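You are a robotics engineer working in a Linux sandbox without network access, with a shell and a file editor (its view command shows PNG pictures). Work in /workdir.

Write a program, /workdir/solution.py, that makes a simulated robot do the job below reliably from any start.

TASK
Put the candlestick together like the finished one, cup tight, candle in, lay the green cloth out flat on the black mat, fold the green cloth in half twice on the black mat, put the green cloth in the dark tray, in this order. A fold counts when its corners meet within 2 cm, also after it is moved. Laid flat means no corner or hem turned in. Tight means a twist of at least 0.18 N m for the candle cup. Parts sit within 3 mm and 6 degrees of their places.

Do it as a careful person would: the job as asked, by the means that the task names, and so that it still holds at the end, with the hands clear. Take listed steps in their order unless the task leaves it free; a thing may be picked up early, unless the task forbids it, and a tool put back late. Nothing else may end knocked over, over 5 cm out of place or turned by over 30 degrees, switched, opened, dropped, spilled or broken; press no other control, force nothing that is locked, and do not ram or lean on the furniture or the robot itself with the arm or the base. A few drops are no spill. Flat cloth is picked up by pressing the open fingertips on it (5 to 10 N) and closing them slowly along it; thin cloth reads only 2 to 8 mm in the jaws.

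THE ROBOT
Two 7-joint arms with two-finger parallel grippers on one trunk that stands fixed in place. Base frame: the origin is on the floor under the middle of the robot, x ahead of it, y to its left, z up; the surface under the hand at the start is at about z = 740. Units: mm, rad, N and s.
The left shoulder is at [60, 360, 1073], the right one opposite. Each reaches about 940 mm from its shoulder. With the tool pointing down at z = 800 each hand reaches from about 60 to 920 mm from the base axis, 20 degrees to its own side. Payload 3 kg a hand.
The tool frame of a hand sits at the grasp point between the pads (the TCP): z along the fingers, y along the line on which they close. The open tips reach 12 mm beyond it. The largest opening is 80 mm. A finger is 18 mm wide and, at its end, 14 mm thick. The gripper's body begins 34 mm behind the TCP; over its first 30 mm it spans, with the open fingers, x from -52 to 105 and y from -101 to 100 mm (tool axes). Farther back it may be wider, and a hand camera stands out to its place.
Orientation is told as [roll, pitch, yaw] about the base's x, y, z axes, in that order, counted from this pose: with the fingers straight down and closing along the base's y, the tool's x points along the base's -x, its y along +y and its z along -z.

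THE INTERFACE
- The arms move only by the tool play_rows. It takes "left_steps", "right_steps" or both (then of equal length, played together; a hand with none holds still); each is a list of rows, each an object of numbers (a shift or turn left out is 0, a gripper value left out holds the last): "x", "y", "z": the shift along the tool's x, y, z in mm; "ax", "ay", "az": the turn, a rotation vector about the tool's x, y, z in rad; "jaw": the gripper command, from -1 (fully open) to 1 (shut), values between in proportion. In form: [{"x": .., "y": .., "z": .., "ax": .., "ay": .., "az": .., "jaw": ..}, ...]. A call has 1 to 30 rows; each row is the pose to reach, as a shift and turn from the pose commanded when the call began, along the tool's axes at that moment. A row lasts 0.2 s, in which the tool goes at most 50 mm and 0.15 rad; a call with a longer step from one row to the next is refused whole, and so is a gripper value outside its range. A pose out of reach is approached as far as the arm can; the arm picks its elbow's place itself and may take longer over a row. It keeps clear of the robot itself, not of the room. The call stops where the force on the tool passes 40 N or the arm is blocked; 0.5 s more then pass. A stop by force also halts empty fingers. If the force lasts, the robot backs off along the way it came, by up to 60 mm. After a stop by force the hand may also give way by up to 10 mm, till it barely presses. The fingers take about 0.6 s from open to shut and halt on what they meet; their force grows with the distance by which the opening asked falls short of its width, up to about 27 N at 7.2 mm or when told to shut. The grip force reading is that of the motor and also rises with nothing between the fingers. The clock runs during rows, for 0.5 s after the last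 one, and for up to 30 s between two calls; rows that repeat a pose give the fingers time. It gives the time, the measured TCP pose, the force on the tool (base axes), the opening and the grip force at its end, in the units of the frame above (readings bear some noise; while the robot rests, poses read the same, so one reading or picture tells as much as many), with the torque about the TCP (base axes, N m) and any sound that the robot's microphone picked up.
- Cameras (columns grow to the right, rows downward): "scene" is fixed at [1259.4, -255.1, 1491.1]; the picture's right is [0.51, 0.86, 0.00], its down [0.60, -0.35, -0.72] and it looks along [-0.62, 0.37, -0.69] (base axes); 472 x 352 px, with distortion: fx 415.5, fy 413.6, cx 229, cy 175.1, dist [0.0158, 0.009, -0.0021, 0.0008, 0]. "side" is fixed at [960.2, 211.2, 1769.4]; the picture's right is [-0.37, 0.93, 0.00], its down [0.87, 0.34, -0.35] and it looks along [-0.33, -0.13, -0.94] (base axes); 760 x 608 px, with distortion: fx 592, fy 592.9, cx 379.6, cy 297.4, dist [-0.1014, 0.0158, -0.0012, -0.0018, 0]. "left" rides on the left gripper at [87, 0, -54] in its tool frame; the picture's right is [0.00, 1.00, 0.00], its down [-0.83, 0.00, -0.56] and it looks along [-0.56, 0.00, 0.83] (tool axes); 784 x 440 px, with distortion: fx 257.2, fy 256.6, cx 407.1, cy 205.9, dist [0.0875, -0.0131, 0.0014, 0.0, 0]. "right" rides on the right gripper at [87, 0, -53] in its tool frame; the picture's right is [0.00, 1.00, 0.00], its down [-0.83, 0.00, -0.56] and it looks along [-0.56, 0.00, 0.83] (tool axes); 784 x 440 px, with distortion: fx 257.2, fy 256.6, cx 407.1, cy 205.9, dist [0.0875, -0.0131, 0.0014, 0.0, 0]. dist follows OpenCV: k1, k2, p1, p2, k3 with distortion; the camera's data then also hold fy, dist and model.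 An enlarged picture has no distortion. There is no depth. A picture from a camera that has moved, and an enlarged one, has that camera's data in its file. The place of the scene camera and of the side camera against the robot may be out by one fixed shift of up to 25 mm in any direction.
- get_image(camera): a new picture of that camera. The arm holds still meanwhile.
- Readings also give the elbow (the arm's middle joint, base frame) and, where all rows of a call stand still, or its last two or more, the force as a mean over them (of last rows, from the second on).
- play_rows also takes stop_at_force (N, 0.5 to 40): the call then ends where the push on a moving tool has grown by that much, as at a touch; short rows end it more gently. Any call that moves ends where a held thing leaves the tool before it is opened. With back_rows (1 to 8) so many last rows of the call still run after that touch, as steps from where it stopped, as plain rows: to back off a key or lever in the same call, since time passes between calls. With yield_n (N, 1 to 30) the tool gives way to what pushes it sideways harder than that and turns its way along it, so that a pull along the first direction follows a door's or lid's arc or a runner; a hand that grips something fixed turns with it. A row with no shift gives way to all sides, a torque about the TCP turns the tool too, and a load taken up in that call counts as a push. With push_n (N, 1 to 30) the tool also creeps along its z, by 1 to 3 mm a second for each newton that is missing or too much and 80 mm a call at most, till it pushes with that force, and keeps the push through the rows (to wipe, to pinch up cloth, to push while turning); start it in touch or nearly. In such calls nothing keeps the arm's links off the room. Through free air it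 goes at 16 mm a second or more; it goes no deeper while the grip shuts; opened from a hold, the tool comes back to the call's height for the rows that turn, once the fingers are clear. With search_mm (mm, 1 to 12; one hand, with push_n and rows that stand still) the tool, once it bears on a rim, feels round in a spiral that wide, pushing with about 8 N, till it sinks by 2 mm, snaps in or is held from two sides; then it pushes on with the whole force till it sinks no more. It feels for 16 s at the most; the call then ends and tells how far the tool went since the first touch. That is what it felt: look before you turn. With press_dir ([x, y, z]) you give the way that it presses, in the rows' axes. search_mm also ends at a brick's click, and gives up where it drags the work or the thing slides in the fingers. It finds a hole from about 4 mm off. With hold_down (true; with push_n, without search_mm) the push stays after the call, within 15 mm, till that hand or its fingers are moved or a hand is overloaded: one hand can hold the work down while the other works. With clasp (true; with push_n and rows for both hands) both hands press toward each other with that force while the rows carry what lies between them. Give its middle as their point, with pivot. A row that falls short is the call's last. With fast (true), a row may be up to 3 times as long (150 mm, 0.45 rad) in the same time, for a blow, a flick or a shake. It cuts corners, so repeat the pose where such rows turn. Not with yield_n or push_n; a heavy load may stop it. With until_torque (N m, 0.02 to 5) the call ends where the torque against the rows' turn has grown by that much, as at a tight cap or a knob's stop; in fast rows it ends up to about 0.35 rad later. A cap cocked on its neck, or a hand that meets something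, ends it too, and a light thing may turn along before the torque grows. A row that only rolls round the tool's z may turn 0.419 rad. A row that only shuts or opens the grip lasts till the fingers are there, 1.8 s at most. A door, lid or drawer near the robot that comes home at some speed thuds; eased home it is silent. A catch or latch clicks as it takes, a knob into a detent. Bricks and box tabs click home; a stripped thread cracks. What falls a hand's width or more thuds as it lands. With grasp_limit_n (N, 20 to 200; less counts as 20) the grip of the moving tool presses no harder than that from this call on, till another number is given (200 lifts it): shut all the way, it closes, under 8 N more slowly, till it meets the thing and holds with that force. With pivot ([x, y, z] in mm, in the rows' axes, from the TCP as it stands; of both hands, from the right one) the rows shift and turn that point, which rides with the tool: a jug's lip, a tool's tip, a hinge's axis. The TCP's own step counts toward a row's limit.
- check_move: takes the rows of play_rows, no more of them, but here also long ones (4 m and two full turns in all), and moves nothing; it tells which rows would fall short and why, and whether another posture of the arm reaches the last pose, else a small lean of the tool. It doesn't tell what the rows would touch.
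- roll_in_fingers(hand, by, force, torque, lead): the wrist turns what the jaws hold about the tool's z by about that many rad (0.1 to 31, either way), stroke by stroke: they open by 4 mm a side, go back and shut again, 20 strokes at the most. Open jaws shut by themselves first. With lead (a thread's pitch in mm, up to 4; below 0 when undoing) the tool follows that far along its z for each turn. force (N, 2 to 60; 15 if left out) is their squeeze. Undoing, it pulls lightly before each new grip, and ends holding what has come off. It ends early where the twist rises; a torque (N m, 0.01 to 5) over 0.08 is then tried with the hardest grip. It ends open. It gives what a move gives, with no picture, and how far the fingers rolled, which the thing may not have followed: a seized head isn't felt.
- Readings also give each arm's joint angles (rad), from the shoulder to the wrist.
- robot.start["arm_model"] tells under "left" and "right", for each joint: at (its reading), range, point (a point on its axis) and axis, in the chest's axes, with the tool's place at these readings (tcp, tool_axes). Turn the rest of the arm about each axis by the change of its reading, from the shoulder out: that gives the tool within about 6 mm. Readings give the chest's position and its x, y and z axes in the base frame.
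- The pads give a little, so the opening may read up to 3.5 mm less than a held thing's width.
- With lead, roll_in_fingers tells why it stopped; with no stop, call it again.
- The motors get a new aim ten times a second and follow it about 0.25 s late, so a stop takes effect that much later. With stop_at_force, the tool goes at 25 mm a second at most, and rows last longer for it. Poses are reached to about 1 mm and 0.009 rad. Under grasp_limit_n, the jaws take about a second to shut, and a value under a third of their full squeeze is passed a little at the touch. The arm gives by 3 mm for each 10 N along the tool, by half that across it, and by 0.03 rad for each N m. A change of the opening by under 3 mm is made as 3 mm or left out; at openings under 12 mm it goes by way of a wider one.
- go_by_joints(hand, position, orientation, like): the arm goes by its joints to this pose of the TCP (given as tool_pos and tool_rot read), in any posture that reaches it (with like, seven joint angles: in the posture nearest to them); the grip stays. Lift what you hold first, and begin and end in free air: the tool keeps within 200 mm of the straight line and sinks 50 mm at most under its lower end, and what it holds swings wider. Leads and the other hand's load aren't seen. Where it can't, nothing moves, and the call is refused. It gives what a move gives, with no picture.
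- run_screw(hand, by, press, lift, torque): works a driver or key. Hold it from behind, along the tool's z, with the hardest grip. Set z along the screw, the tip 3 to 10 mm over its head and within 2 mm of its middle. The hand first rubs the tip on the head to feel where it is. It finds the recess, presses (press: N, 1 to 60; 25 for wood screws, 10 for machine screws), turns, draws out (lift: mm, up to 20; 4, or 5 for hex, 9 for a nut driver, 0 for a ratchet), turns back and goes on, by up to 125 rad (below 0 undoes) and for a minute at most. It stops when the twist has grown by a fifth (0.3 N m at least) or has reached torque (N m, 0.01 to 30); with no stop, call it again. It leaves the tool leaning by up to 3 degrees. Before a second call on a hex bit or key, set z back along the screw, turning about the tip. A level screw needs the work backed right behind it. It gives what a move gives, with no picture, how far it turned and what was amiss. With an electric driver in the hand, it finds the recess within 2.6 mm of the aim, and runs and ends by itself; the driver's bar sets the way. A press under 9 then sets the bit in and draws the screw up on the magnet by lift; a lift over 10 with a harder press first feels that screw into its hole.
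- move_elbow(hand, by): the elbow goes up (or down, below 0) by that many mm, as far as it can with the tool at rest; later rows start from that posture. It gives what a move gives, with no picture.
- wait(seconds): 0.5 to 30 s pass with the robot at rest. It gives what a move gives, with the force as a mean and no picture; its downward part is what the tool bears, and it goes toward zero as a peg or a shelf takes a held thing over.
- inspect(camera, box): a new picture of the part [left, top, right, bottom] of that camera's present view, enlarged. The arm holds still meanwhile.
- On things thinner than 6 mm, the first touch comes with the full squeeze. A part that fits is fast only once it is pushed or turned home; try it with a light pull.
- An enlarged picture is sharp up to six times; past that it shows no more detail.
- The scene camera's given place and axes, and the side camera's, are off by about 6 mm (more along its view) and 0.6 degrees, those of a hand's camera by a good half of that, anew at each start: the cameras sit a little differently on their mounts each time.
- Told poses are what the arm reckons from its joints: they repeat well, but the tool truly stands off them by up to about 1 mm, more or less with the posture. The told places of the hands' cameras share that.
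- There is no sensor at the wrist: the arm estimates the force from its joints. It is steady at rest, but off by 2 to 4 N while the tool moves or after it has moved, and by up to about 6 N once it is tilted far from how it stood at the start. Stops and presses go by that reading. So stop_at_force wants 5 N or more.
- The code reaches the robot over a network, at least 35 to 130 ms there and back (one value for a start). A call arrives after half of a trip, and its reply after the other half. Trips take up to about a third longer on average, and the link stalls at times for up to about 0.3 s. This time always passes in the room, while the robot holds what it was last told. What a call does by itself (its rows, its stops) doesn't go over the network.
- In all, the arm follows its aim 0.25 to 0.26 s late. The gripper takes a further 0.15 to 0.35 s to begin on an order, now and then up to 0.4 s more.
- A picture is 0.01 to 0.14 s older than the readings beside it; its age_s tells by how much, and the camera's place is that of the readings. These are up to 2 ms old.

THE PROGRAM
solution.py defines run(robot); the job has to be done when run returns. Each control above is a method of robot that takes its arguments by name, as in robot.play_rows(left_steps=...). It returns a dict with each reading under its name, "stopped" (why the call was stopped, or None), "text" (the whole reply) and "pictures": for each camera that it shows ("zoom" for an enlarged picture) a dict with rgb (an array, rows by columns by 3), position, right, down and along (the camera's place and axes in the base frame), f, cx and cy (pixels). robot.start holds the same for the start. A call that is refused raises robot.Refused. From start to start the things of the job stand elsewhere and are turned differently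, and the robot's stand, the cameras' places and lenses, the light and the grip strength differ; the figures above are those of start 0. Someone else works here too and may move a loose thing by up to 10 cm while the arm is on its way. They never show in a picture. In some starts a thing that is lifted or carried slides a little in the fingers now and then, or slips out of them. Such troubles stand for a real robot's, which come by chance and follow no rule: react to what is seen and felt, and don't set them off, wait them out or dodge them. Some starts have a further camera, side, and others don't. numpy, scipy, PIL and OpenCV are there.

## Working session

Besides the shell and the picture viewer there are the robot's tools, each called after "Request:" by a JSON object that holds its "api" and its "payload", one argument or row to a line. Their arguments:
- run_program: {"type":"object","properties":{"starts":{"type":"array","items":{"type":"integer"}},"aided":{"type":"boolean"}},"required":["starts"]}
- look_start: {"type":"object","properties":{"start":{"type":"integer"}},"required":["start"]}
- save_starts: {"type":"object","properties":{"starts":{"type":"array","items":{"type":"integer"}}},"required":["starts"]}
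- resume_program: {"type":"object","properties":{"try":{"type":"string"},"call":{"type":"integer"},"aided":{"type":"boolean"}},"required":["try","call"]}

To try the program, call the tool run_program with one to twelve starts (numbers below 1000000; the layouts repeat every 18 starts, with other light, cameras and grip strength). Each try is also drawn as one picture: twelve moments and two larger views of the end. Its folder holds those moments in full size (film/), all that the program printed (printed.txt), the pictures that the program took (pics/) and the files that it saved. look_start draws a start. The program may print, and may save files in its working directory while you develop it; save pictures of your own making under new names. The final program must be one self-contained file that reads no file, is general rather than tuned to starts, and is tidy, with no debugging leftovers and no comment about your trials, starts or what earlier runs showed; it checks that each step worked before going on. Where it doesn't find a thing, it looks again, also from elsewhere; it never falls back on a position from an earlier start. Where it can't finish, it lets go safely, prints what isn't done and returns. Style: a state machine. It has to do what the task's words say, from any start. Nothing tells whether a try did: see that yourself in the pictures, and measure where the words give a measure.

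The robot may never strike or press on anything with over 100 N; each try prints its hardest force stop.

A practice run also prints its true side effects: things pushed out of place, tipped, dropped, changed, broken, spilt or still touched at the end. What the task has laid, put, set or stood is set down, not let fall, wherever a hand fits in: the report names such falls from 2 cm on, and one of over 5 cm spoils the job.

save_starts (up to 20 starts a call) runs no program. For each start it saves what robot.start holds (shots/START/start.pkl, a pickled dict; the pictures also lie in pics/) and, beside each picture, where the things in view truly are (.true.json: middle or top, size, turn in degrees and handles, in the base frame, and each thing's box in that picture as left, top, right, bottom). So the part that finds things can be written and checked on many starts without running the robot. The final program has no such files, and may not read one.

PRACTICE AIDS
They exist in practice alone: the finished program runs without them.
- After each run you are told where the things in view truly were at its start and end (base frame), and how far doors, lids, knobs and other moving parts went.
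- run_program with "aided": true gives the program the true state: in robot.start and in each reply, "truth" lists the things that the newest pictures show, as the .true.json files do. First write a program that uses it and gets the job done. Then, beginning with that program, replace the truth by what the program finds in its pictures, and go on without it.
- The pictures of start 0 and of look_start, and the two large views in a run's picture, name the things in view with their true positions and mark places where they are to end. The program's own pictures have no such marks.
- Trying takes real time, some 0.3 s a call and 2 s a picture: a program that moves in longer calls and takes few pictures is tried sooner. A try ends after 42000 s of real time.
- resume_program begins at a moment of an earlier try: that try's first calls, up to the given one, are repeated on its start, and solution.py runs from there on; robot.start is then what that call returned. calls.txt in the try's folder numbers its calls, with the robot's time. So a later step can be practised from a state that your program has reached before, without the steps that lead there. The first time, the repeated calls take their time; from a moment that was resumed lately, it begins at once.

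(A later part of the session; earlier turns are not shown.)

Request:
{"api": "run_program", "payload": {
  "starts": [24,25,26,27,28,29,30,31,32,33,34,35],
  "aided": true
}}

```text
start 24: the program ran to its end; ended at 999 s after 481 calls; force stops 0; side effects: none; picture: runs/022_start24/film.png
truly, at the start (base frame, mm): candlestick foot middle [777.0, -166.0, 810.0], turned -98.0 degrees; brass ball middle [605.0, -139.0, 753.0], turned -121.0 degrees; brass stem middle [718.0, -300.0, 765.0], turned -96.0 degrees; brass collar middle [921.0, -166.0, 748.0], turned -104.0 degrees; drip pan middle [635.0, -209.0, 748.0], turned -96.0 degrees; red candle middle [770.0, -255.0, 790.0], turned -113.0 degrees; candle cup middle [700.0, -254.0, 758.0], turned -177.0 degrees; green cloth middle [759.0, 109.0, 764.0], its own corners [[753.0, 122.0, 743.0], [726.0, 15.0, 744.0], [723.0, 123.0, 762.0], [767.0, 234.0, 743.0]], 20% lying open; black mat top [760.0, 90.0, 742.0], turned -90.0 degrees; dark tray top [755.0, 400.0, 745.0], turned -90.0 degrees; mallet rest middle [700.0, -382.0, 768.0], turned -90.0 degrees; mallet rest middle [700.0, -438.0, 768.0], turned -90.0 degrees; red crest middle [772.0, -410.0, 771.0], turned -90.0 degrees; gong post middle [850.0, -382.0, 857.0], turned -90.0 degrees; drilled parts block middle [775.0, -410.0, 751.0], turned -90.0 degrees; gong post middle [850.0, -438.0, 857.0], turned -90.0 degrees
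truly, at the end (base frame, mm): candlestick foot middle [612.0, -346.0, 810.0], turned -98.0 degrees; brass ball middle [605.0, -139.0, 753.0], turned -121.0 degrees; brass stem middle [718.0, -300.0, 765.0], turned -96.0 degrees; brass collar middle [921.0, -166.0, 748.0], turned -104.0 degrees; drip pan middle [635.0, -209.0, 748.0], turned -96.0 degrees; red candle middle [770.0, -255.0, 790.0], turned -113.0 degrees; candle cup middle [700.0, -254.0, 758.0], turned -177.0 degrees; green cloth middle [733.0, 114.0, 753.0], its own corners [[746.0, 7.0, 753.0], [671.0, 6.0, 762.0], [869.0, 198.0, 757.0], [703.0, 87.0, 772.0]], 33% lying open; black mat top [760.0, 90.0, 742.0], turned -90.0 degrees; dark tray top [755.0, 400.0, 745.0], turned -90.0 degrees; dark tray middle [755.0, 400.0, 752.0], turned -90.0 degrees; folded blue t-shirt middle [728.0, 657.0, 771.0], turned -89.0 degrees; folded blue t-shirt middle [726.0, 660.0, 750.0], turned -91.0 degrees
Not done: lay the green cloth out flat; fold the green cloth twice; put the green cloth in the dark tray.

start 25: the program ran to its end; ended at 1044 s after 516 calls; force stops 0; side effects: none; picture: runs/022_start25/film.png
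truly, at the start (base frame, mm): candlestick foot middle [788.0, -170.0, 810.0], turned -104.0 degrees; brass ball middle [604.0, -145.0, 753.0], turned -73.0 degrees; brass stem middle [658.0, -172.0, 765.0], turned -86.0 degrees; brass collar middle [881.0, -145.0, 748.0], turned -109.0 degrees; drip pan middle [611.0, -259.0, 748.0], turned -108.0 degrees; red candle middle [929.0, -175.0, 790.0], turned -50.0 degrees; candle cup middle [768.0, -292.0, 758.0], turned -173.0 degrees; green cloth middle [759.0, 109.0, 764.0], its own corners [[753.0, 122.0, 743.0], [726.0, 15.0, 744.0], [723.0, 123.0, 762.0], [767.0, 234.0, 743.0]], 20% lying open; black mat top [760.0, 90.0, 742.0], turned -90.0 degrees; dark tray top [755.0, 400.0, 745.0], turned -90.0 degrees; mallet rest middle [700.0, -382.0, 768.0], turned -90.0 degrees; gong post middle [850.0, -382.0, 857.0], turned -90.0 degrees; dark tray middle [755.0, 400.0, 752.0], turned -90.0 degrees; mallet rest middle [700.0, -438.0, 768.0], turned -90.0 degrees; red crest middle [772.0, -410.0, 771.0], turned -90.0 degrees; gong post middle [850.0, -438.0, 857.0], turned -90.0 degrees
truly, at the end (base frame, mm): candlestick foot middle [612.0, -345.0, 810.0], turned -104.0 degrees; brass ball middle [604.0, -145.0, 753.0], turned -73.0 degrees; brass stem middle [658.0, -172.0, 765.0], turned -86.0 degrees; brass collar middle [881.0, -145.0, 748.0], turned -109.0 degrees; drip pan middle [611.0, -259.0, 748.0], turned -108.0 degrees; red candle middle [986.0, -199.0, 751.0], turned -113.0 degrees; candle cup middle [768.0, -292.0, 758.0], turned -173.0 degrees; green cloth middle [837.0, 103.0, 749.0], its own corners [[683.0, 11.0, 747.0], [839.0, -51.0, 743.0], [830.0, 150.0, 747.0], [779.0, 161.0, 745.0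]], 51% lying open; black mat top [760.0, 90.0, 742.0], turned -90.0 degrees; dark tray top [755.0, 400.0, 745.0], turned -90.0 degrees; dark tray middle [755.0, 400.0, 752.0], turned -90.0 degrees; folded blue t-shirt middle [728.0, 657.0, 771.0], turned -89.0 degrees; folded blue t-shirt middle [726.0, 660.0, 750.0], turned -91.0 degrees
SPREAD: the fingers closed on nothing
SPREAD: the fingers closed on nothing
SPREAD: the cloth slipped out of the fingers
Not done: lay the green cloth out flat; fold the green cloth twice; put the green cloth in the dark tray.

start 26: the program ran to its end; ended at 1016 s after 508 calls; force stops 0; side effects: none; picture: runs/022_start26/film.png
truly, at the start (base frame, mm): candlestick foot middle [783.0, -178.0, 810.0], turned -88.0 degrees; brass ball middle [670.0, -135.0, 753.0], turned -76.0 degrees; brass stem middle [682.0, -235.0, 765.0], turned -89.0 degrees; brass collar middle [867.0, -145.0, 748.0], turned -85.0 degrees; drip pan middle [607.0, -235.0, 748.0], turned -105.0 degrees; red candle middle [861.0, -258.0, 790.0], turned -101.0 degrees; candle cup middle [692.0, -297.0, 758.0], turned -163.0 degrees; green cloth middle [759.0, 109.0, 764.0], its own corners [[753.0, 122.0, 743.0], [726.0, 14.0, 744.0], [723.0, 123.0, 762.0], [767.0, 234.0, 743.0]], 20% lying open; black mat top [760.0, 90.0, 742.0], turned -90.0 degrees; dark tray top [755.0, 400.0, 745.0], turned -90.0 degrees; mallet rest middle [700.0, -382.0, 768.0], turned -90.0 degrees; gong post middle [850.0, -382.0, 857.0], turned -90.0 degrees; mallet rest middle [700.0, -438.0, 768.0], turned -90.0 degrees; red crest middle [772.0, -410.0, 771.0], turned -90.0 degrees; gong post middle [850.0, -438.0, 857.0], turned -90.0 degrees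; drilled parts block middle [775.0, -410.0, 751.0], turned -90.0 degrees
truly, at the end (base frame, mm): candlestick foot middle [612.0, -345.0, 810.0], turned -86.0 degrees; brass ball middle [670.0, -135.0, 753.0], turned -76.0 degrees; brass stem middle [682.0, -235.0, 765.0], turned -89.0 degrees; brass collar middle [867.0, -145.0, 748.0], turned -85.0 degrees; drip pan middle [607.0, -235.0, 748.0], turned -105.0 degrees; red candle middle [861.0, -258.0, 790.0], turned -101.0 degrees; candle cup middle [692.0, -297.0, 758.0], turned -163.0 degrees; green cloth middle [659.0, 85.0, 748.0], its own corners [[656.0, 180.0, 743.0], [534.0, 32.0, 767.0], [519.0, 17.0, 742.0], [654.0, 165.0, 747.0]], 38% lying open; black mat top [760.0, 90.0, 742.0], turned -90.0 degrees; dark tray top [755.0, 400.0, 745.0], turned -90.0 degrees; mallet rest middle [700.0, -382.0, 768.0], turned -90.0 degrees; mallet rest middle [700.0, -438.0, 768.0], turned -90.0 degrees; red crest middle [772.0, -410.0, 771.0], turned -90.0 degrees; gong post middle [850.0, -382.0, 857.0], turned -90.0 degrees; gong post middle [850.0, -438.0, 857.0], turned -90.0 degrees; drilled parts block middle [775.0, -410.0, 751.0], turned -90.0 degrees
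Not done: fold the green cloth twice; put the green cloth in the dark tray.

start 27: the program ran to its end; ended at 844 s after 413 calls; force stops 0; side effects: none; picture: runs/022_start27/film.png
truly, at the start (base frame, mm): candlestick foot middle [794.0, -161.0, 810.0], turned -96.0 degrees; brass ball middle [637.0, -141.0, 753.0], turned -94.0 degrees; brass stem middle [701.0, -277.0, 765.0], turned -103.0 degrees; brass collar middle [916.0, -132.0, 748.0], turned -125.0 degrees; drip pan middle [655.0, -218.0, 748.0], turned -83.0 degrees; red candle middle [854.0, -245.0, 790.0], turned -60.0 degrees; candle cup middle [791.0, -249.0, 758.0], turned 146.0 degrees; green cloth middle [759.0, 109.0, 764.0], its own corners [[753.0, 122.0, 743.0], [726.0, 14.0, 744.0], [723.0, 123.0, 762.0], [767.0, 234.0, 743.0]], 20% lying open; black mat top [760.0, 90.0, 742.0], turned -90.0 degrees; dark tray top [755.0, 400.0, 745.0], turned -90.0 degrees; dark tray middle [755.0, 400.0, 752.0], turned -90.0 degrees; brass finial middle [655.0, -815.0, 759.0], turned 180.0 degrees; brass finial middle [655.0, -880.0, 759.0], turned 180.0 degrees; small mallet middle [745.0, -850.0, 764.0], turned -90.0 degrees; mallet stand middle [745.0, -850.0, 752.0], turned -90.0 degrees; gong beam middle [686.0, -625.0, 749.0], turned -90.0 degrees
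truly, at the end (base frame, mm): candlestick foot middle [612.0, -346.0, 810.0], turned -96.0 degrees; brass ball middle [637.0, -141.0, 753.0], turned -94.0 degrees; brass stem middle [701.0, -277.0, 765.0], turned -103.0 degrees; brass collar middle [916.0, -132.0, 748.0], turned -125.0 degrees; drip pan middle [655.0, -218.0, 748.0], turned -83.0 degrees; red candle middle [854.0, -245.0, 790.0], turned -60.0 degrees; candle cup middle [791.0, -249.0, 758.0], turned 146.0 degrees; green cloth middle [686.0, 84.0, 745.0], its own corners [[629.0, -72.0, 743.0], [608.0, 215.0, 745.0], [624.0, 240.0, 743.0], [618.0, -55.0, 750.0]], 50% lying open; black mat top [760.0, 90.0, 742.0], turned -90.0 degrees; dark tray top [755.0, 400.0, 745.0], turned -90.0 degrees; mallet rest middle [700.0, -382.0, 768.0], turned -90.0 degrees; mallet rest middle [700.0, -438.0, 768.0], turned -90.0 degrees; red crest middle [772.0, -410.0, 771.0], turned -90.0 degrees; gong post middle [850.0, -382.0, 857.0], turned -90.0 degrees; gong post middle [850.0, -438.0, 857.0], turned -90.0 degrees; drilled parts block middle [775.0, -410.0, 751.0], turned -90.0 degrees
SPREAD: the fingers closed on nothing
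SPREAD: the way down to the cloth was blocked
Not done: fold the green cloth twice; put the green cloth in the dark tray.

start 28: the program ran to its end; ended at 947 s after 454 calls; force stops 0; side effects: none; picture: runs/022_start28/film.png
truly, at the start (base frame, mm): candlestick foot middle [795.0, -171.0, 810.0], turned -98.0 degrees; brass ball middle [695.0, -153.0, 753.0], turned -121.0 degrees; brass stem middle [716.0, -269.0, 765.0], turned -54.0 degrees; brass collar middle [907.0, -149.0, 748.0], turned -98.0 degrees; drip pan middle [631.0, -262.0, 748.0], turned -104.0 degrees; red candle middle [909.0, -249.0, 790.0], turned -89.0 degrees; candle cup middle [810.0, -291.0, 758.0], turned 163.0 degrees; green cloth middle [759.0, 109.0, 764.0], its own corners [[753.0, 122.0, 743.0], [726.0, 15.0, 744.0], [723.0, 123.0, 762.0], [767.0, 234.0, 743.0]], 20% lying open; black mat top [760.0, 90.0, 742.0], turned -90.0 degrees; dark tray top [755.0, 400.0, 745.0], turned -90.0 degrees; mallet rest middle [700.0, -382.0, 768.0], turned -90.0 degrees; dark tray middle [755.0, 400.0, 752.0], turned -90.0 degrees; mallet rest middle [700.0, -438.0, 768.0], turned -90.0 degrees; red crest middle [772.0, -410.0, 771.0], turned -90.0 degrees; drilled parts block middle [775.0, -410.0, 751.0], turned -90.0 degrees; gong post middle [850.0, -382.0, 857.0], turned -90.0 degrees
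truly, at the end (base frame, mm): candlestick foot middle [612.0, -346.0, 810.0], turned -99.0 degrees; brass ball middle [695.0, -153.0, 753.0], turned -121.0 degrees; brass stem middle [716.0, -269.0, 765.0], turned -54.0 degrees; brass collar middle [907.0, -149.0, 748.0], turned -98.0 degrees; drip pan middle [631.0, -262.0, 748.0], turned -104.0 degrees; red candle middle [909.0, -249.0, 790.0], turned -89.0 degrees; candle cup middle [810.0, -291.0, 758.0], turned 163.0 degrees; green cloth middle [749.0, 401.0, 752.0], its own corners [[677.0, 468.0, 748.0], [678.0, 466.0, 751.0], [678.0, 470.0, 762.0], [699.0, 464.0, 771.0]], 25% lying open; black mat top [760.0, 90.0, 742.0], turned -90.0 degrees; dark tray top [755.0, 400.0, 745.0], turned -90.0 degrees; dark tray middle [755.0, 400.0, 752.0], turned -90.0 degrees; mallet rest middle [700.0, -382.0, 768.0], turned -90.0 degrees; mallet rest middle [700.0, -438.0, 768.0], turned -90.0 degrees; folded blue t-shirt middle [728.0, 657.0, 771.0], turned -89.0 degrees; red crest middle [772.0, -410.0, 771.0], turned -90.0 degrees; gong post middle [850.0, -382.0, 857.0], turned -90.0 degrees

start 29: the program ran to its end; ended at 920 s after 455 calls; force stops 0; side effects: none; picture: runs/022_start29/film.png
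truly, at the start (base frame, mm): candlestick foot middle [790.0, -166.0, 810.0], turned -101.0 degrees; brass ball middle [588.0, -130.0, 753.0], turned -102.0 degrees; brass stem middle [677.0, -268.0, 765.0], turned -57.0 degrees; brass collar middle [921.0, -164.0, 748.0], turned -98.0 degrees; drip pan middle [601.0, -223.0, 748.0], turned -75.0 degrees; red candle middle [821.0, -280.0, 790.0], turned -84.0 degrees; candle cup middle [684.0, -201.0, 758.0], turned -141.0 degrees; green cloth middle [759.0, 109.0, 764.0], its own corners [[753.0, 122.0, 743.0], [726.0, 14.0, 744.0], [723.0, 123.0, 762.0], [767.0, 234.0, 743.0]], 20% lying open; black mat top [760.0, 90.0, 742.0], turned -90.0 degrees; dark tray top [755.0, 400.0, 745.0], turned -90.0 degrees; dark tray middle [755.0, 400.0, 752.0], turned -90.0 degrees; brass finial middle [655.0, -815.0, 759.0], turned 180.0 degrees; gong beam middle [686.0, -625.0, 749.0], turned -90.0 degrees
truly, at the end (base frame, mm): candlestick foot middle [612.0, -345.0, 810.0], turned -101.0 degrees; brass ball middle [588.0, -130.0, 753.0], turned -102.0 degrees; brass stem middle [677.0, -268.0, 765.0], turned -57.0 degrees; brass collar middle [921.0, -164.0, 748.0], turned -98.0 degrees; drip pan middle [601.0, -223.0, 748.0], turned -75.0 degrees; red candle middle [821.0, -280.0, 790.0], turned -84.0 degrees; candle cup middle [684.0, -201.0, 758.0], turned -141.0 degrees; green cloth middle [661.0, 77.0, 749.0], its own corners [[532.0, 137.0, 750.0], [532.0, -17.0, 741.0], [637.0, 158.0, 748.0], [645.0, 154.0, 754.0]], 42% lying open; black mat top [760.0, 90.0, 742.0], turned -90.0 degrees; dark tray top [755.0, 400.0, 745.0], turned -90.0 degrees; mallet rest middle [700.0, -382.0, 768.0], turned -90.0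 degrees; mallet rest middle [700.0, -438.0, 768.0], turned -90.0 degrees; red crest middle [772.0, -410.0, 771.0], turned -90.0 degrees; gong post middle [850.0, -382.0, 857.0], turned -90.0 degrees; gong post middle [850.0, -438.0, 857.0], turned -90.0 degrees; drilled parts block middle [775.0, -410.0, 751.0], turned -90.0 degrees
SPREAD: the fingers closed on nothing
SPREAD: the fingers closed on nothing
SPREAD: the cloth slipped out of the fingers
Not done: fold the green cloth twice; put the green cloth in the dark tray.

start 30: the program ran to its end; ended at 1050 s after 517 calls; force stops 1, the hardest at 40 N; side effects: none; picture: runs/022_start30/film.png
truly, at the start (base frame, mm): candlestick foot middle [766.0, -157.0, 810.0], turned -87.0 degrees; brass ball middle [634.0, -148.0, 753.0], turned -105.0 degrees; brass stem middle [685.0, -225.0, 765.0], turned -117.0 degrees; brass collar middle [865.0, -158.0, 748.0], turned -96.0 degrees; drip pan middle [594.0, -220.0, 748.0], turned -107.0 degrees; red candle middle [857.0, -235.0, 790.0], turned -98.0 degrees; candle cup middle [746.0, -240.0, 758.0], turned 168.0 degrees; green cloth middle [759.0, 109.0, 764.0], its own corners [[753.0, 122.0, 743.0], [726.0, 14.0, 744.0], [723.0, 123.0, 762.0], [767.0, 234.0, 743.0]], 20% lying open; black mat top [760.0, 90.0, 742.0], turned -90.0 degrees; dark tray top [755.0, 400.0, 745.0], turned -90.0 degrees; mallet rest middle [700.0, -382.0, 768.0], turned -90.0 degrees; gong post middle [850.0, -382.0, 857.0], turned -90.0 degrees; mallet rest middle [700.0, -438.0, 768.0], turned -90.0 degrees; gong post middle [850.0, -438.0, 857.0], turned -90.0 degrees; red crest middle [772.0, -410.0, 771.0], turned -90.0 degrees; drilled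 parts block middle [775.0, -410.0, 751.0], turned -90.0 degrees
truly, at the end (base frame, mm): candlestick foot middle [612.0, -345.0, 810.0], turned -86.0 degrees; brass ball middle [634.0, -148.0, 753.0], turned -105.0 degrees; brass stem middle [685.0, -225.0, 765.0], turned -117.0 degrees; brass collar middle [865.0, -158.0, 748.0], turned -96.0 degrees; drip pan middle [594.0, -220.0, 748.0], turned -107.0 degrees; red candle middle [857.0, -235.0, 790.0], turned -98.0 degrees; candle cup middle [746.0, -240.0, 758.0], turned 168.0 degrees; green cloth middle [856.0, 126.0, 751.0], its own corners [[839.0, 80.0, 743.0], [859.0, -58.0, 743.0], [698.0, 168.0, 744.0], [875.0, 211.0, 752.0]], 49% lying open; black mat top [760.0, 90.0, 742.0], turned -90.0 degrees; dark tray top [755.0, 400.0, 745.0], turned -90.0 degrees; dark tray middle [755.0, 400.0, 752.0], turned -90.0 degrees; folded blue t-shirt middle [728.0, 657.0, 771.0], turned -89.0 degrees; folded blue t-shirt middle [727.0, 660.0, 750.0], turned -91.0 degrees
SPREAD: the fingers closed on nothing
SPREAD: the cloth slipped out of the fingers
Not done: lay the green cloth out flat; fold the green cloth twice; put the green cloth in the dark tray.

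start 31: the program ran to its end; ended at 1016 s after 507 calls; force stops 0; side effects: none; picture: runs/022_start31/film.png
truly, at the start (base frame, mm): candlestick foot middle [804.0, -170.0, 810.0], turned -92.0 degrees; brass ball middle [669.0, -159.0, 753.0], turned -75.0 degrees; brass stem middle [671.0, -225.0, 765.0], turned -83.0 degrees; brass collar middle [891.0, -147.0, 748.0], turned -86.0 degrees; drip pan middle [581.0, -137.0, 748.0], turned -91.0 degrees; red candle middle [891.0, -212.0, 790.0], turned -107.0 degrees; candle cup middle [733.0, -297.0, 758.0], turned -171.0 degrees; green cloth middle [759.0, 109.0, 764.0], its own corners [[753.0, 122.0, 743.0], [726.0, 14.0, 744.0], [723.0, 123.0, 762.0], [767.0, 234.0, 743.0]], 20% lying open; black mat top [760.0, 90.0, 742.0], turned -90.0 degrees; dark tray top [755.0, 400.0, 745.0], turned -90.0 degrees; mallet rest middle [700.0, -382.0, 768.0], turned -90.0 degrees; mallet rest middle [700.0, -438.0, 768.0], turned -90.0 degrees; red crest middle [772.0, -410.0, 771.0], turned -90.0 degrees; gong post middle [850.0, -382.0, 857.0], turned -90.0 degrees; drilled parts block middle [775.0, -410.0, 751.0], turned -90.0 degrees; gong post middle [850.0, -438.0, 857.0], turned -90.0 degrees
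truly, at the end (base frame, mm): candlestick foot middle [611.0, -346.0, 810.0], turned -92.0 degrees; brass ball middle [669.0, -159.0, 753.0], turned -75.0 degrees; brass stem middle [671.0, -225.0, 765.0], turned -83.0 degrees; brass collar middle [890.0, -156.0, 748.0], turned -89.0 degrees; drip pan middle [581.0, -137.0, 748.0], turned -91.0 degrees; red candle middle [891.0, -212.0, 790.0], turned -107.0 degrees; candle cup middle [733.0, -297.0, 758.0], turned -171.0 degrees; green cloth middle [773.0, 203.0, 756.0], its own corners [[805.0, 163.0, 743.0], [719.0, 173.0, 783.0], [766.0, 148.0, 744.0], [735.0, 155.0, 743.0]], 25% lying open; black mat top [760.0, 90.0, 742.0], turned -90.0 degrees; dark tray top [755.0, 400.0, 745.0], turned -90.0 degrees; dark tray middle [755.0, 400.0, 752.0], turned -90.0 degrees; folded blue t-shirt middle [728.0, 657.0, 771.0], turned -89.0 degrees; folded blue t-shirt middle [727.0, 660.0, 750.0], turned -91.0 degrees
Not done: lay the green cloth out flat; fold the green cloth twice; put the green cloth in the dark tray.

start 32: the program ran to its end; ended at 1018 s after 516 calls; force stops 0; side effects: none; picture: runs/022_start32/film.png
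truly, at the start (base frame, mm): candlestick foot middle [772.0, -181.0, 810.0], turned -94.0 degrees; brass ball middle [666.0, -151.0, 753.0], turned -74.0 degrees; brass stem middle [707.0, -270.0, 765.0], turned -77.0 degrees; brass collar middle [910.0, -133.0, 748.0], turned -75.0 degrees; drip pan middle [627.0, -261.0, 748.0], turned -101.0 degrees; red candle middle [906.0, -226.0, 790.0], turned -92.0 degrees; candle cup middle [825.0, -271.0, 758.0], turned -173.0 degrees; green cloth middle [759.0, 109.0, 764.0], its own corners [[753.0, 122.0, 743.0], [726.0, 15.0, 744.0], [723.0, 123.0, 762.0], [767.0, 234.0, 743.0]], 20% lying open; black mat top [760.0, 90.0, 742.0], turned -90.0 degrees; dark tray top [755.0, 400.0, 745.0], turned -90.0 degrees; dark tray middle [755.0, 400.0, 752.0], turned -90.0 degrees; mallet rest middle [700.0, -382.0, 768.0], turned -90.0 degrees
truly, at the end (base frame, mm): candlestick foot middle [611.0, -346.0, 810.0], turned -96.0 degrees; brass ball middle [666.0, -151.0, 753.0], turned -74.0 degrees; brass stem middle [707.0, -270.0, 765.0], turned -77.0 degrees; brass collar middle [910.0, -133.0, 748.0], turned -75.0 degrees; drip pan middle [627.0, -261.0, 748.0], turned -101.0 degrees; red candle middle [906.0, -226.0, 790.0], turned -92.0 degrees; candle cup middle [825.0, -271.0, 758.0], turned -173.0 degrees; green cloth middle [716.0, 78.0, 747.0], its own corners [[617.0, 99.0, 749.0], [643.0, 141.0, 743.0], [641.0, 144.0, 746.0], [630.0, 114.0, 743.0]], 29% lying open; black mat top [760.0, 90.0, 742.0], turned -90.0 degrees; dark tray top [755.0, 400.0, 745.0], turned -90.0 degrees; mallet rest middle [700.0, -382.0, 768.0], turned -90.0 degrees; mallet rest middle [700.0, -438.0, 768.0], turned -90.0 degrees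; red crest middle [772.0, -410.0, 771.0], turned -90.0 degrees; gong post middle [850.0, -382.0, 857.0], turned -90.0 degrees; gong post middle [850.0, -438.0, 857.0], turned -90.0 degrees; drilled parts block middle [775.0, -410.0, 751.0], turned -90.0 degrees
SPREAD: the way down to the cloth was blocked
Not done: fold the green cloth twice; put the green cloth in the dark tray.

start 33: the program ran to its end; ended at 1045 s after 500 calls; force stops 0; side effects: none; picture: runs/022_start33/film.png
truly, at the start (base frame, mm): candlestick foot middle [796.0, -171.0, 810.0], turned -78.0 degrees; brass ball middle [636.0, -135.0, 753.0], turned -56.0 degrees; brass stem middle [693.0, -192.0, 765.0], turned -71.0 degrees; brass collar middle [886.0, -150.0, 748.0], turned -88.0 degrees; drip pan middle [608.0, -246.0, 748.0], turned -84.0 degrees; red candle middle [927.0, -194.0, 790.0], turned -111.0 degrees; candle cup middle [741.0, -300.0, 758.0], turned 141.0 degrees; green cloth middle [759.0, 109.0, 764.0], its own corners [[753.0, 122.0, 743.0], [726.0, 15.0, 744.0], [723.0, 123.0, 762.0], [767.0, 234.0, 743.0]], 20% lying open; black mat top [760.0, 90.0, 742.0], turned -90.0 degrees; dark tray top [755.0, 400.0, 745.0], turned -90.0 degrees; mallet rest middle [700.0, -382.0, 768.0], turned -90.0 degrees; gong post middle [850.0, -382.0, 857.0], turned -90.0 degrees; mallet rest middle [700.0, -438.0, 768.0], turned -90.0 degrees; red crest middle [772.0, -410.0, 771.0], turned -90.0 degrees; gong post middle [850.0, -438.0, 857.0], turned -90.0 degrees; drilled parts block middle [775.0, -410.0, 751.0], turned -90.0 degrees
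truly, at the end (base frame, mm): candlestick foot middle [612.0, -346.0, 810.0], turned -79.0 degrees; brass ball middle [636.0, -135.0, 753.0], turned -56.0 degrees; brass stem middle [693.0, -192.0, 765.0], turned -71.0 degrees; brass collar middle [886.0, -150.0, 748.0], turned -88.0 degrees; drip pan middle [608.0, -246.0, 748.0], turned -84.0 degrees; red candle middle [927.0, -194.0, 790.0], turned -111.0 degrees; candle cup middle [741.0, -300.0, 758.0], turned 141.0 degrees; green cloth middle [787.0, 110.0, 746.0], its own corners [[856.0, 223.0, 750.0], [708.0, 282.0, 741.0], [612.0, 8.0, 743.0], [890.0, -53.0, 759.0]], 81% lying open; black mat top [760.0, 90.0, 742.0], turned -90.0 degrees; dark tray top [755.0, 400.0, 745.0], turned -90.0 degrees; dark tray middle [755.0, 400.0, 752.0], turned -90.0 degrees; folded blue t-shirt middle [728.0, 657.0, 771.0], turned -89.0 degrees; folded blue t-shirt middle [726.0, 660.0, 750.0], turned -91.0 degrees
SPREAD: the cloth slipped out of the fingers
Not done: lay the green cloth out flat; fold the green cloth twice; put the green cloth in the dark tray.

start 34: the program ran to its end; ended at 890 s after 430 calls; force stops 0; side effects: none; picture: runs/022_start34/film.png
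truly, at the start (base frame, mm): candlestick foot middle [798.0, -161.0, 810.0], turned -90.0 degrees; brass ball middle [655.0, -146.0, 753.0], turned -67.0 degrees; brass stem middle [701.0, -208.0, 765.0], turned -129.0 degrees; brass collar middle [894.0, -153.0, 748.0], turned -80.0 degrees; drip pan middle [622.0, -227.0, 748.0], turned -75.0 degrees; red candle middle [846.0, -262.0, 790.0], turned -97.0 degrees; candle cup middle [765.0, -287.0, 758.0], turned 163.0 degrees; green cloth middle [759.0, 109.0, 764.0], its own corners [[753.0, 122.0, 743.0], [726.0, 14.0, 744.0], [723.0, 123.0, 762.0], [767.0, 234.0, 743.0]], 20% lying open; black mat top [760.0, 90.0, 742.0], turned -90.0 degrees; dark tray top [755.0, 400.0, 745.0], turned -90.0 degrees; brass finial middle [655.0, -815.0, 759.0], turned 180.0 degrees; brass finial middle [655.0, -880.0, 759.0], turned 180.0 degrees; gong beam middle [686.0, -625.0, 749.0], turned -90.0 degrees; mallet stand middle [745.0, -850.0, 752.0], turned -90.0 degrees; small mallet middle [745.0, -850.0, 764.0], turned -90.0 degrees; dark tray middle [755.0, 400.0, 752.0], turned -90.0 degrees
truly, at the end (base frame, mm): candlestick foot middle [612.0, -345.0, 810.0], turned -90.0 degrees; brass ball middle [655.0, -146.0, 753.0], turned -67.0 degrees; brass stem middle [701.0, -208.0, 765.0], turned -129.0 degrees; brass collar middle [894.0, -153.0, 748.0], turned -80.0 degrees; drip pan middle [622.0, -227.0, 748.0], turned -75.0 degrees; red candle middle [846.0, -262.0, 790.0], turned -97.0 degrees; candle cup middle [765.0, -287.0, 758.0], turned 163.0 degrees; green cloth middle [726.0, 71.0, 748.0], its own corners [[652.0, 141.0, 743.0], [651.0, 134.0, 746.0], [636.0, 113.0, 748.0], [647.0, 115.0, 751.0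]], 27% lying open; black mat top [760.0, 90.0, 742.0], turned -90.0 degrees; dark tray top [755.0, 400.0, 745.0], turned -90.0 degrees; mallet rest middle [700.0, -382.0, 768.0], turned -90.0 degrees; mallet rest middle [700.0, -438.0, 768.0], turned -90.0 degrees; red crest middle [772.0, -410.0, 771.0], turned -90.0 degrees; gong post middle [850.0, -382.0, 857.0], turned -90.0 degrees; gong post middle [850.0, -438.0, 857.0], turned -90.0 degrees; drilled parts block middle [775.0, -410.0, 751.0], turned -90.0 degrees
Not done: fold the green cloth twice; put the green cloth in the dark tray.

start 35: the program ran to its end; ended at 1059 s after 539 calls; force stops 0; side effects: none; picture: runs/022_start35/film.png
truly, at the start (base frame, mm): candlestick foot middle [754.0, -175.0, 810.0], turned -92.0 degrees; brass ball middle [647.0, -148.0, 753.0], turned -115.0 degrees; brass stem middle [740.0, -257.0, 765.0], turned -55.0 degrees; brass collar middle [915.0, -144.0, 748.0], turned -90.0 degrees; drip pan middle [646.0, -238.0, 748.0], turned -66.0 degrees; red candle middle [804.0, -271.0, 790.0], turned -94.0 degrees; candle cup middle [722.0, -311.0, 758.0], turned -148.0 degrees; green cloth middle [759.0, 109.0, 764.0], its own corners [[753.0, 122.0, 743.0], [726.0, 15.0, 744.0], [723.0, 123.0, 762.0], [767.0, 234.0, 743.0]], 20% lying open; black mat top [760.0, 90.0, 742.0], turned -90.0 degrees; dark tray top [755.0, 400.0, 745.0], turned -90.0 degrees; mallet rest middle [700.0, -382.0, 768.0], turned -90.0 degrees; dark tray middle [755.0, 400.0, 752.0], turned -90.0 degrees; mallet rest middle [700.0, -438.0, 768.0], turned -90.0 degrees
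truly, at the end (base frame, mm): candlestick foot middle [613.0, -346.0, 810.0], turned -93.0 degrees; brass ball middle [647.0, -148.0, 753.0], turned -115.0 degrees; brass stem middle [740.0, -257.0, 765.0], turned -55.0 degrees; brass collar middle [915.0, -144.0, 748.0], turned -90.0 degrees; drip pan middle [646.0, -238.0, 748.0], turned -66.0 degrees; red candle middle [804.0, -271.0, 790.0], turned -94.0 degrees; candle cup middle [722.0, -311.0, 758.0], turned -148.0 degrees; green cloth middle [722.0, 85.0, 750.0], its own corners [[658.0, 150.0, 743.0], [651.0, 135.0, 751.0], [632.0, 120.0, 744.0], [656.0, 147.0, 753.0]], 25% lying open; black mat top [760.0, 90.0, 742.0], turned -90.0 degrees; dark tray top [755.0, 400.0, 745.0], turned -90.0 degrees; mallet rest middle [700.0, -382.0, 768.0], turned -90.0 degrees; mallet rest middle [700.0, -438.0, 768.0], turned -90.0 degrees; red crest middle [772.0, -410.0, 771.0], turned -90.0 degrees; gong post middle [850.0, -382.0, 857.0], turned -90.0 degrees; gong post middle [850.0, -438.0, 857.0], turned -90.0 degrees; drilled parts block middle [775.0, -410.0, 751.0], turned -90.0 degrees
SPREAD: the fingers closed on nothing
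Not done: fold the green cloth twice; put the green cloth in the dark tray.
```

```bash
cd /workdir; cat tools/meas.py; timeout 200 python tools/meas.py 022
```

```text
import sys,glob,json,itertools,numpy as np
np.set_printoptions(suppress=True,precision=0,linewidth=200)
def load(run):
    out={}
    for d in sorted(glob.glob(f'/workdir/runs/{run}_start*'),key=lambda d:int(d.split('start')[-1])):
        ev=[]
        for l in open(d+'/log.txt'):
            if l.startswith('MEAS'): m=json.loads(l[5:]); m['dir']=d; ev.append(m)
            elif l.startswith('SETBACK'): ev.append(l.strip())
        out[int(d.split('start')[-1])]=ev
    return out
def D(c,n=3): return max(np.linalg.norm((a-b)[:n]) for a,b in itertools.combinations(c,2))
def pairs(c):
    o=np.argsort(c[:,1]); return c[o[0]]-c[o[1]],c[o[2]]-c[o[3]]
def brief(m):
    if isinstance(m,str): return '!'+m.split()[1][:6]+':'+m.split()[4][:5]
    c=np.array(m['corners'] or np.zeros((4,3))); l=m['label'][:2] if not m['label'].startswith('fold') else 'F'+str(m['folds'])
    if m['folds']==0:
        s=np.linalg.norm(c-np.roll(c,-1,0),axis=1).min()
        return f"{l}{(m['open'] or 0)*100:.0f}"+(f"(m{m['misfit']:.0f} s{s:.0f})" if (m['open'] or 0)>0.9 else '')
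    if m['folds']==1: a,b=pairs(c); return f"[{l} m{m['misfit']:.0f} {np.linalg.norm(a):.0f},{np.linalg.norm(b):.0f}]"
    return f"<{l} m{m['misfit']:.0f} D{D(c,2):.0f}/{D(c):.0f}>"
if __name__=='__main__':
    for k,ev in load(sys.argv[1]).items():
        ev=[e for e in ev if not isinstance(e,str) or e.split()[1] in('spread','smooth','fold_first','fold_second','stow','unfold','put_cloth_down') or 'judge' in e]
        if ev: print(k,' '.join(map(brief,ev)).replace(' un','\n     un'))
def residuals(c):
    """each true corner's distance from the square fitted to the best three"""
    I=np.array([[-1,-1],[1,-1],[1,1],[-1,1.]])*146; best=None
    for S in (I,I[::-1]):
        for drop in range(4):
            k=[i for i in range(4) if i!=drop]; a=S[k]-S[k].mean(0); b=c[k,:2]-c[k,:2].mean(0)
            th=np.arctan2((a[:,0]*b[:,1]-a[:,1]*b[:,0]).sum(),(a*b).sum()); R=np.array([[np.cos(th),-np.sin(th)],[np.sin(th),np.cos(th)]])
            r=np.linalg.norm((S-S[k].mean(0))@R.T+c[k,:2].mean(0)-c[:,:2],axis=1)
            if best is None or r[k].sum()<best[0]: best=(r[k].sum(),r)
    return best[1]
def by_place(m):
    """(corner number, residual, height, gap) for NR FR FL NL"""
    c=np.array(m['corners']); r=residuals(c); out=[]
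    for p,g in zip(m['pts'],m['gaps']):
        i=int(np.argmin(np.linalg.norm(c[:,:2]-p,axis=1))); out.append((i,r[i],c[i,2]-742,g))
    return out
24 20 tr30 to42 aw69 to93(m14 s282) sm97(m16 s281) aw95(m11 s286) [F1 m7 7,8] <F2 m21 D22/23> <st m17 D28/28>
     un23 tr43 aw45 tr25 tr23 tr25 tr31 aw56 to77 aw81 aw82 aw84 aw85 tr33
25 20 tr35 !spread:close se40 !spread:close se39 to56 aw71 to91(m23 s258) sm96(m18 s272) aw99(m6 s288) !spread:slipp se34 aw56 aw95(m17 s278) sm96(m16 s285) to94(m22 s274) aw97(m11 s279) sm97(m10 s280) [F1 m8 4,5] <F2 m20 D23/24> <st m35 D39/39>
     un19 tr39 aw51 aw73 tr33 aw51
26 20 tr29 aw55 aw80 to97(m20 s286) sm97(m17 s285) aw96(m18 s284) sm97(m18 s285) to97(m6 s290) [F1 m16 16,11] <F2 m34 D44/44>
     un21 tr23 tr27 tr29 aw38 aw51 aw79 to92(m16 s273) sm94(m15 s282) aw95(m13 s285) sm96(m12 s288) [F1 m18 2,8] <F2 m123 D213/213>
27 20 tr36 !spread:close se39 aw37 tr29 aw41 !spread:down se41 aw89 to95(m10 s282) [F1 m6 8,8] <F2 m28 D40/40> <st m21 D27/29>
     un17 tr25 tr28 aw28 tr34 aw73 aw95(m12 s281) sm95(m11 s281) [F1 m29 21,30]
28 20 tr34 aw50 to96(m23 s283) sm98(m15 s290) aw97(m8 s283) [F1 m22 32,20]
     un21 tr26 tr36 aw30 aw46 aw74 tr29 aw89 sm92(m22 s270) to91(m33 s242) sm95(m33 s235) aw97(m8 s282) [F1 m16 30,26] <F2 m15 D25/34> <st m17 D22/32>
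29 20 tr27 aw56 !spread:close se57 aw77 tr31 !spread:close se32 aw92(m24 s272) to98(m7 s284) [F1 m7 6,9] <F2 m26 D32/33> <st m23 D50/51>
     un27 !spread:slipp se39 aw61 to95(m16 s273) sm97(m16 s270) aw97(m19 s279) sm97(m17 s282) to97(m6 s283) [F1 m10 11,8] <F2 m212 D205/205>
30 20 tr27 aw73 aw80 to97(m12 s273) sm98(m6 s286) [F1 m4 17,11] <F2 m11 D20/28> <st m9 D21/29>
     un18 tr41 aw50 to79 aw97(m8 s287) [F1 m20 26,24] <F2 m103 D189/189>
     un33 aw49 !spread:close se49 tr35 aw32 tr29 !spread:slipp se27 aw62 aw49
31 20 tr34 aw47 aw96(m14 s277) to96(m22 s280) sm97(m7 s287) [F1 m8 5,8] <F2 m22 D27/27> <st m13 D31/31>
     un19 tr26 tr32 aw47 aw87 to93(m17 s273) sm94(m10 s268) [F1 m10 9,6] <F2 m36 D35/36>
     un22 tr20 tr26 tr40 aw41 tr27 tr25
32 20 tr29 to67 aw97(m16 s276) sm98(m16 s269) to94(m26 s264) sm96(m14 s265) [F1 m17 14,25] <F2 m85 D246/246>
     un27 tr30 aw55 !spread:down se55 tr41 aw54 tr35 aw39 aw39 aw30 tr50 aw96(m9 s280) to96(m18 s268) sm97(m15 s270) [F1 m10 7,27] <F2 m38 D51/51>
33 20 tr34 aw50 tr32 aw64 aw84 aw97(m12 s284) to98(m10 s288) [F1 m11 14,13] <F2 m119 D206/206>
     un25 tr34 aw71 aw95(m22 s249) sm98(m7 s288) [F1 m6 3,8] <F2 m29 D40/40> <st m21 D55/55>
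     un24 tr17 tr30 !spread:slipp se34 aw56 aw81
34 20 tr31 aw57 aw76 to97(m6 s283) [F1 m9 4,13] <F2 m33 D26/26>
     un20 tr22 tr24 tr38 aw45 to48 aw48 to52 aw55 to95(m21 s271) aw97(m13 s282) sm98(m9 s289) [F1 m16 17,12] <F2 m32 D32/33>
35 20 tr32 aw57 to95(m21 s284) sm98(m6 s289) [F1 m16 16,8] <F2 m35 D56/56>
     un25 tr37 aw74 to95(m12 s280) sm96(m8 s280) [F1 m10 8,15] <F2 m13 D23/24> <st m15 D17/20>
     un21 tr36 !spread:close se36 aw49 aw89 sm91(m40 s209) to97(m16 s282) sm98(m5 s290) [F1 m20 25,13] <F2 m38 D40/40>
```

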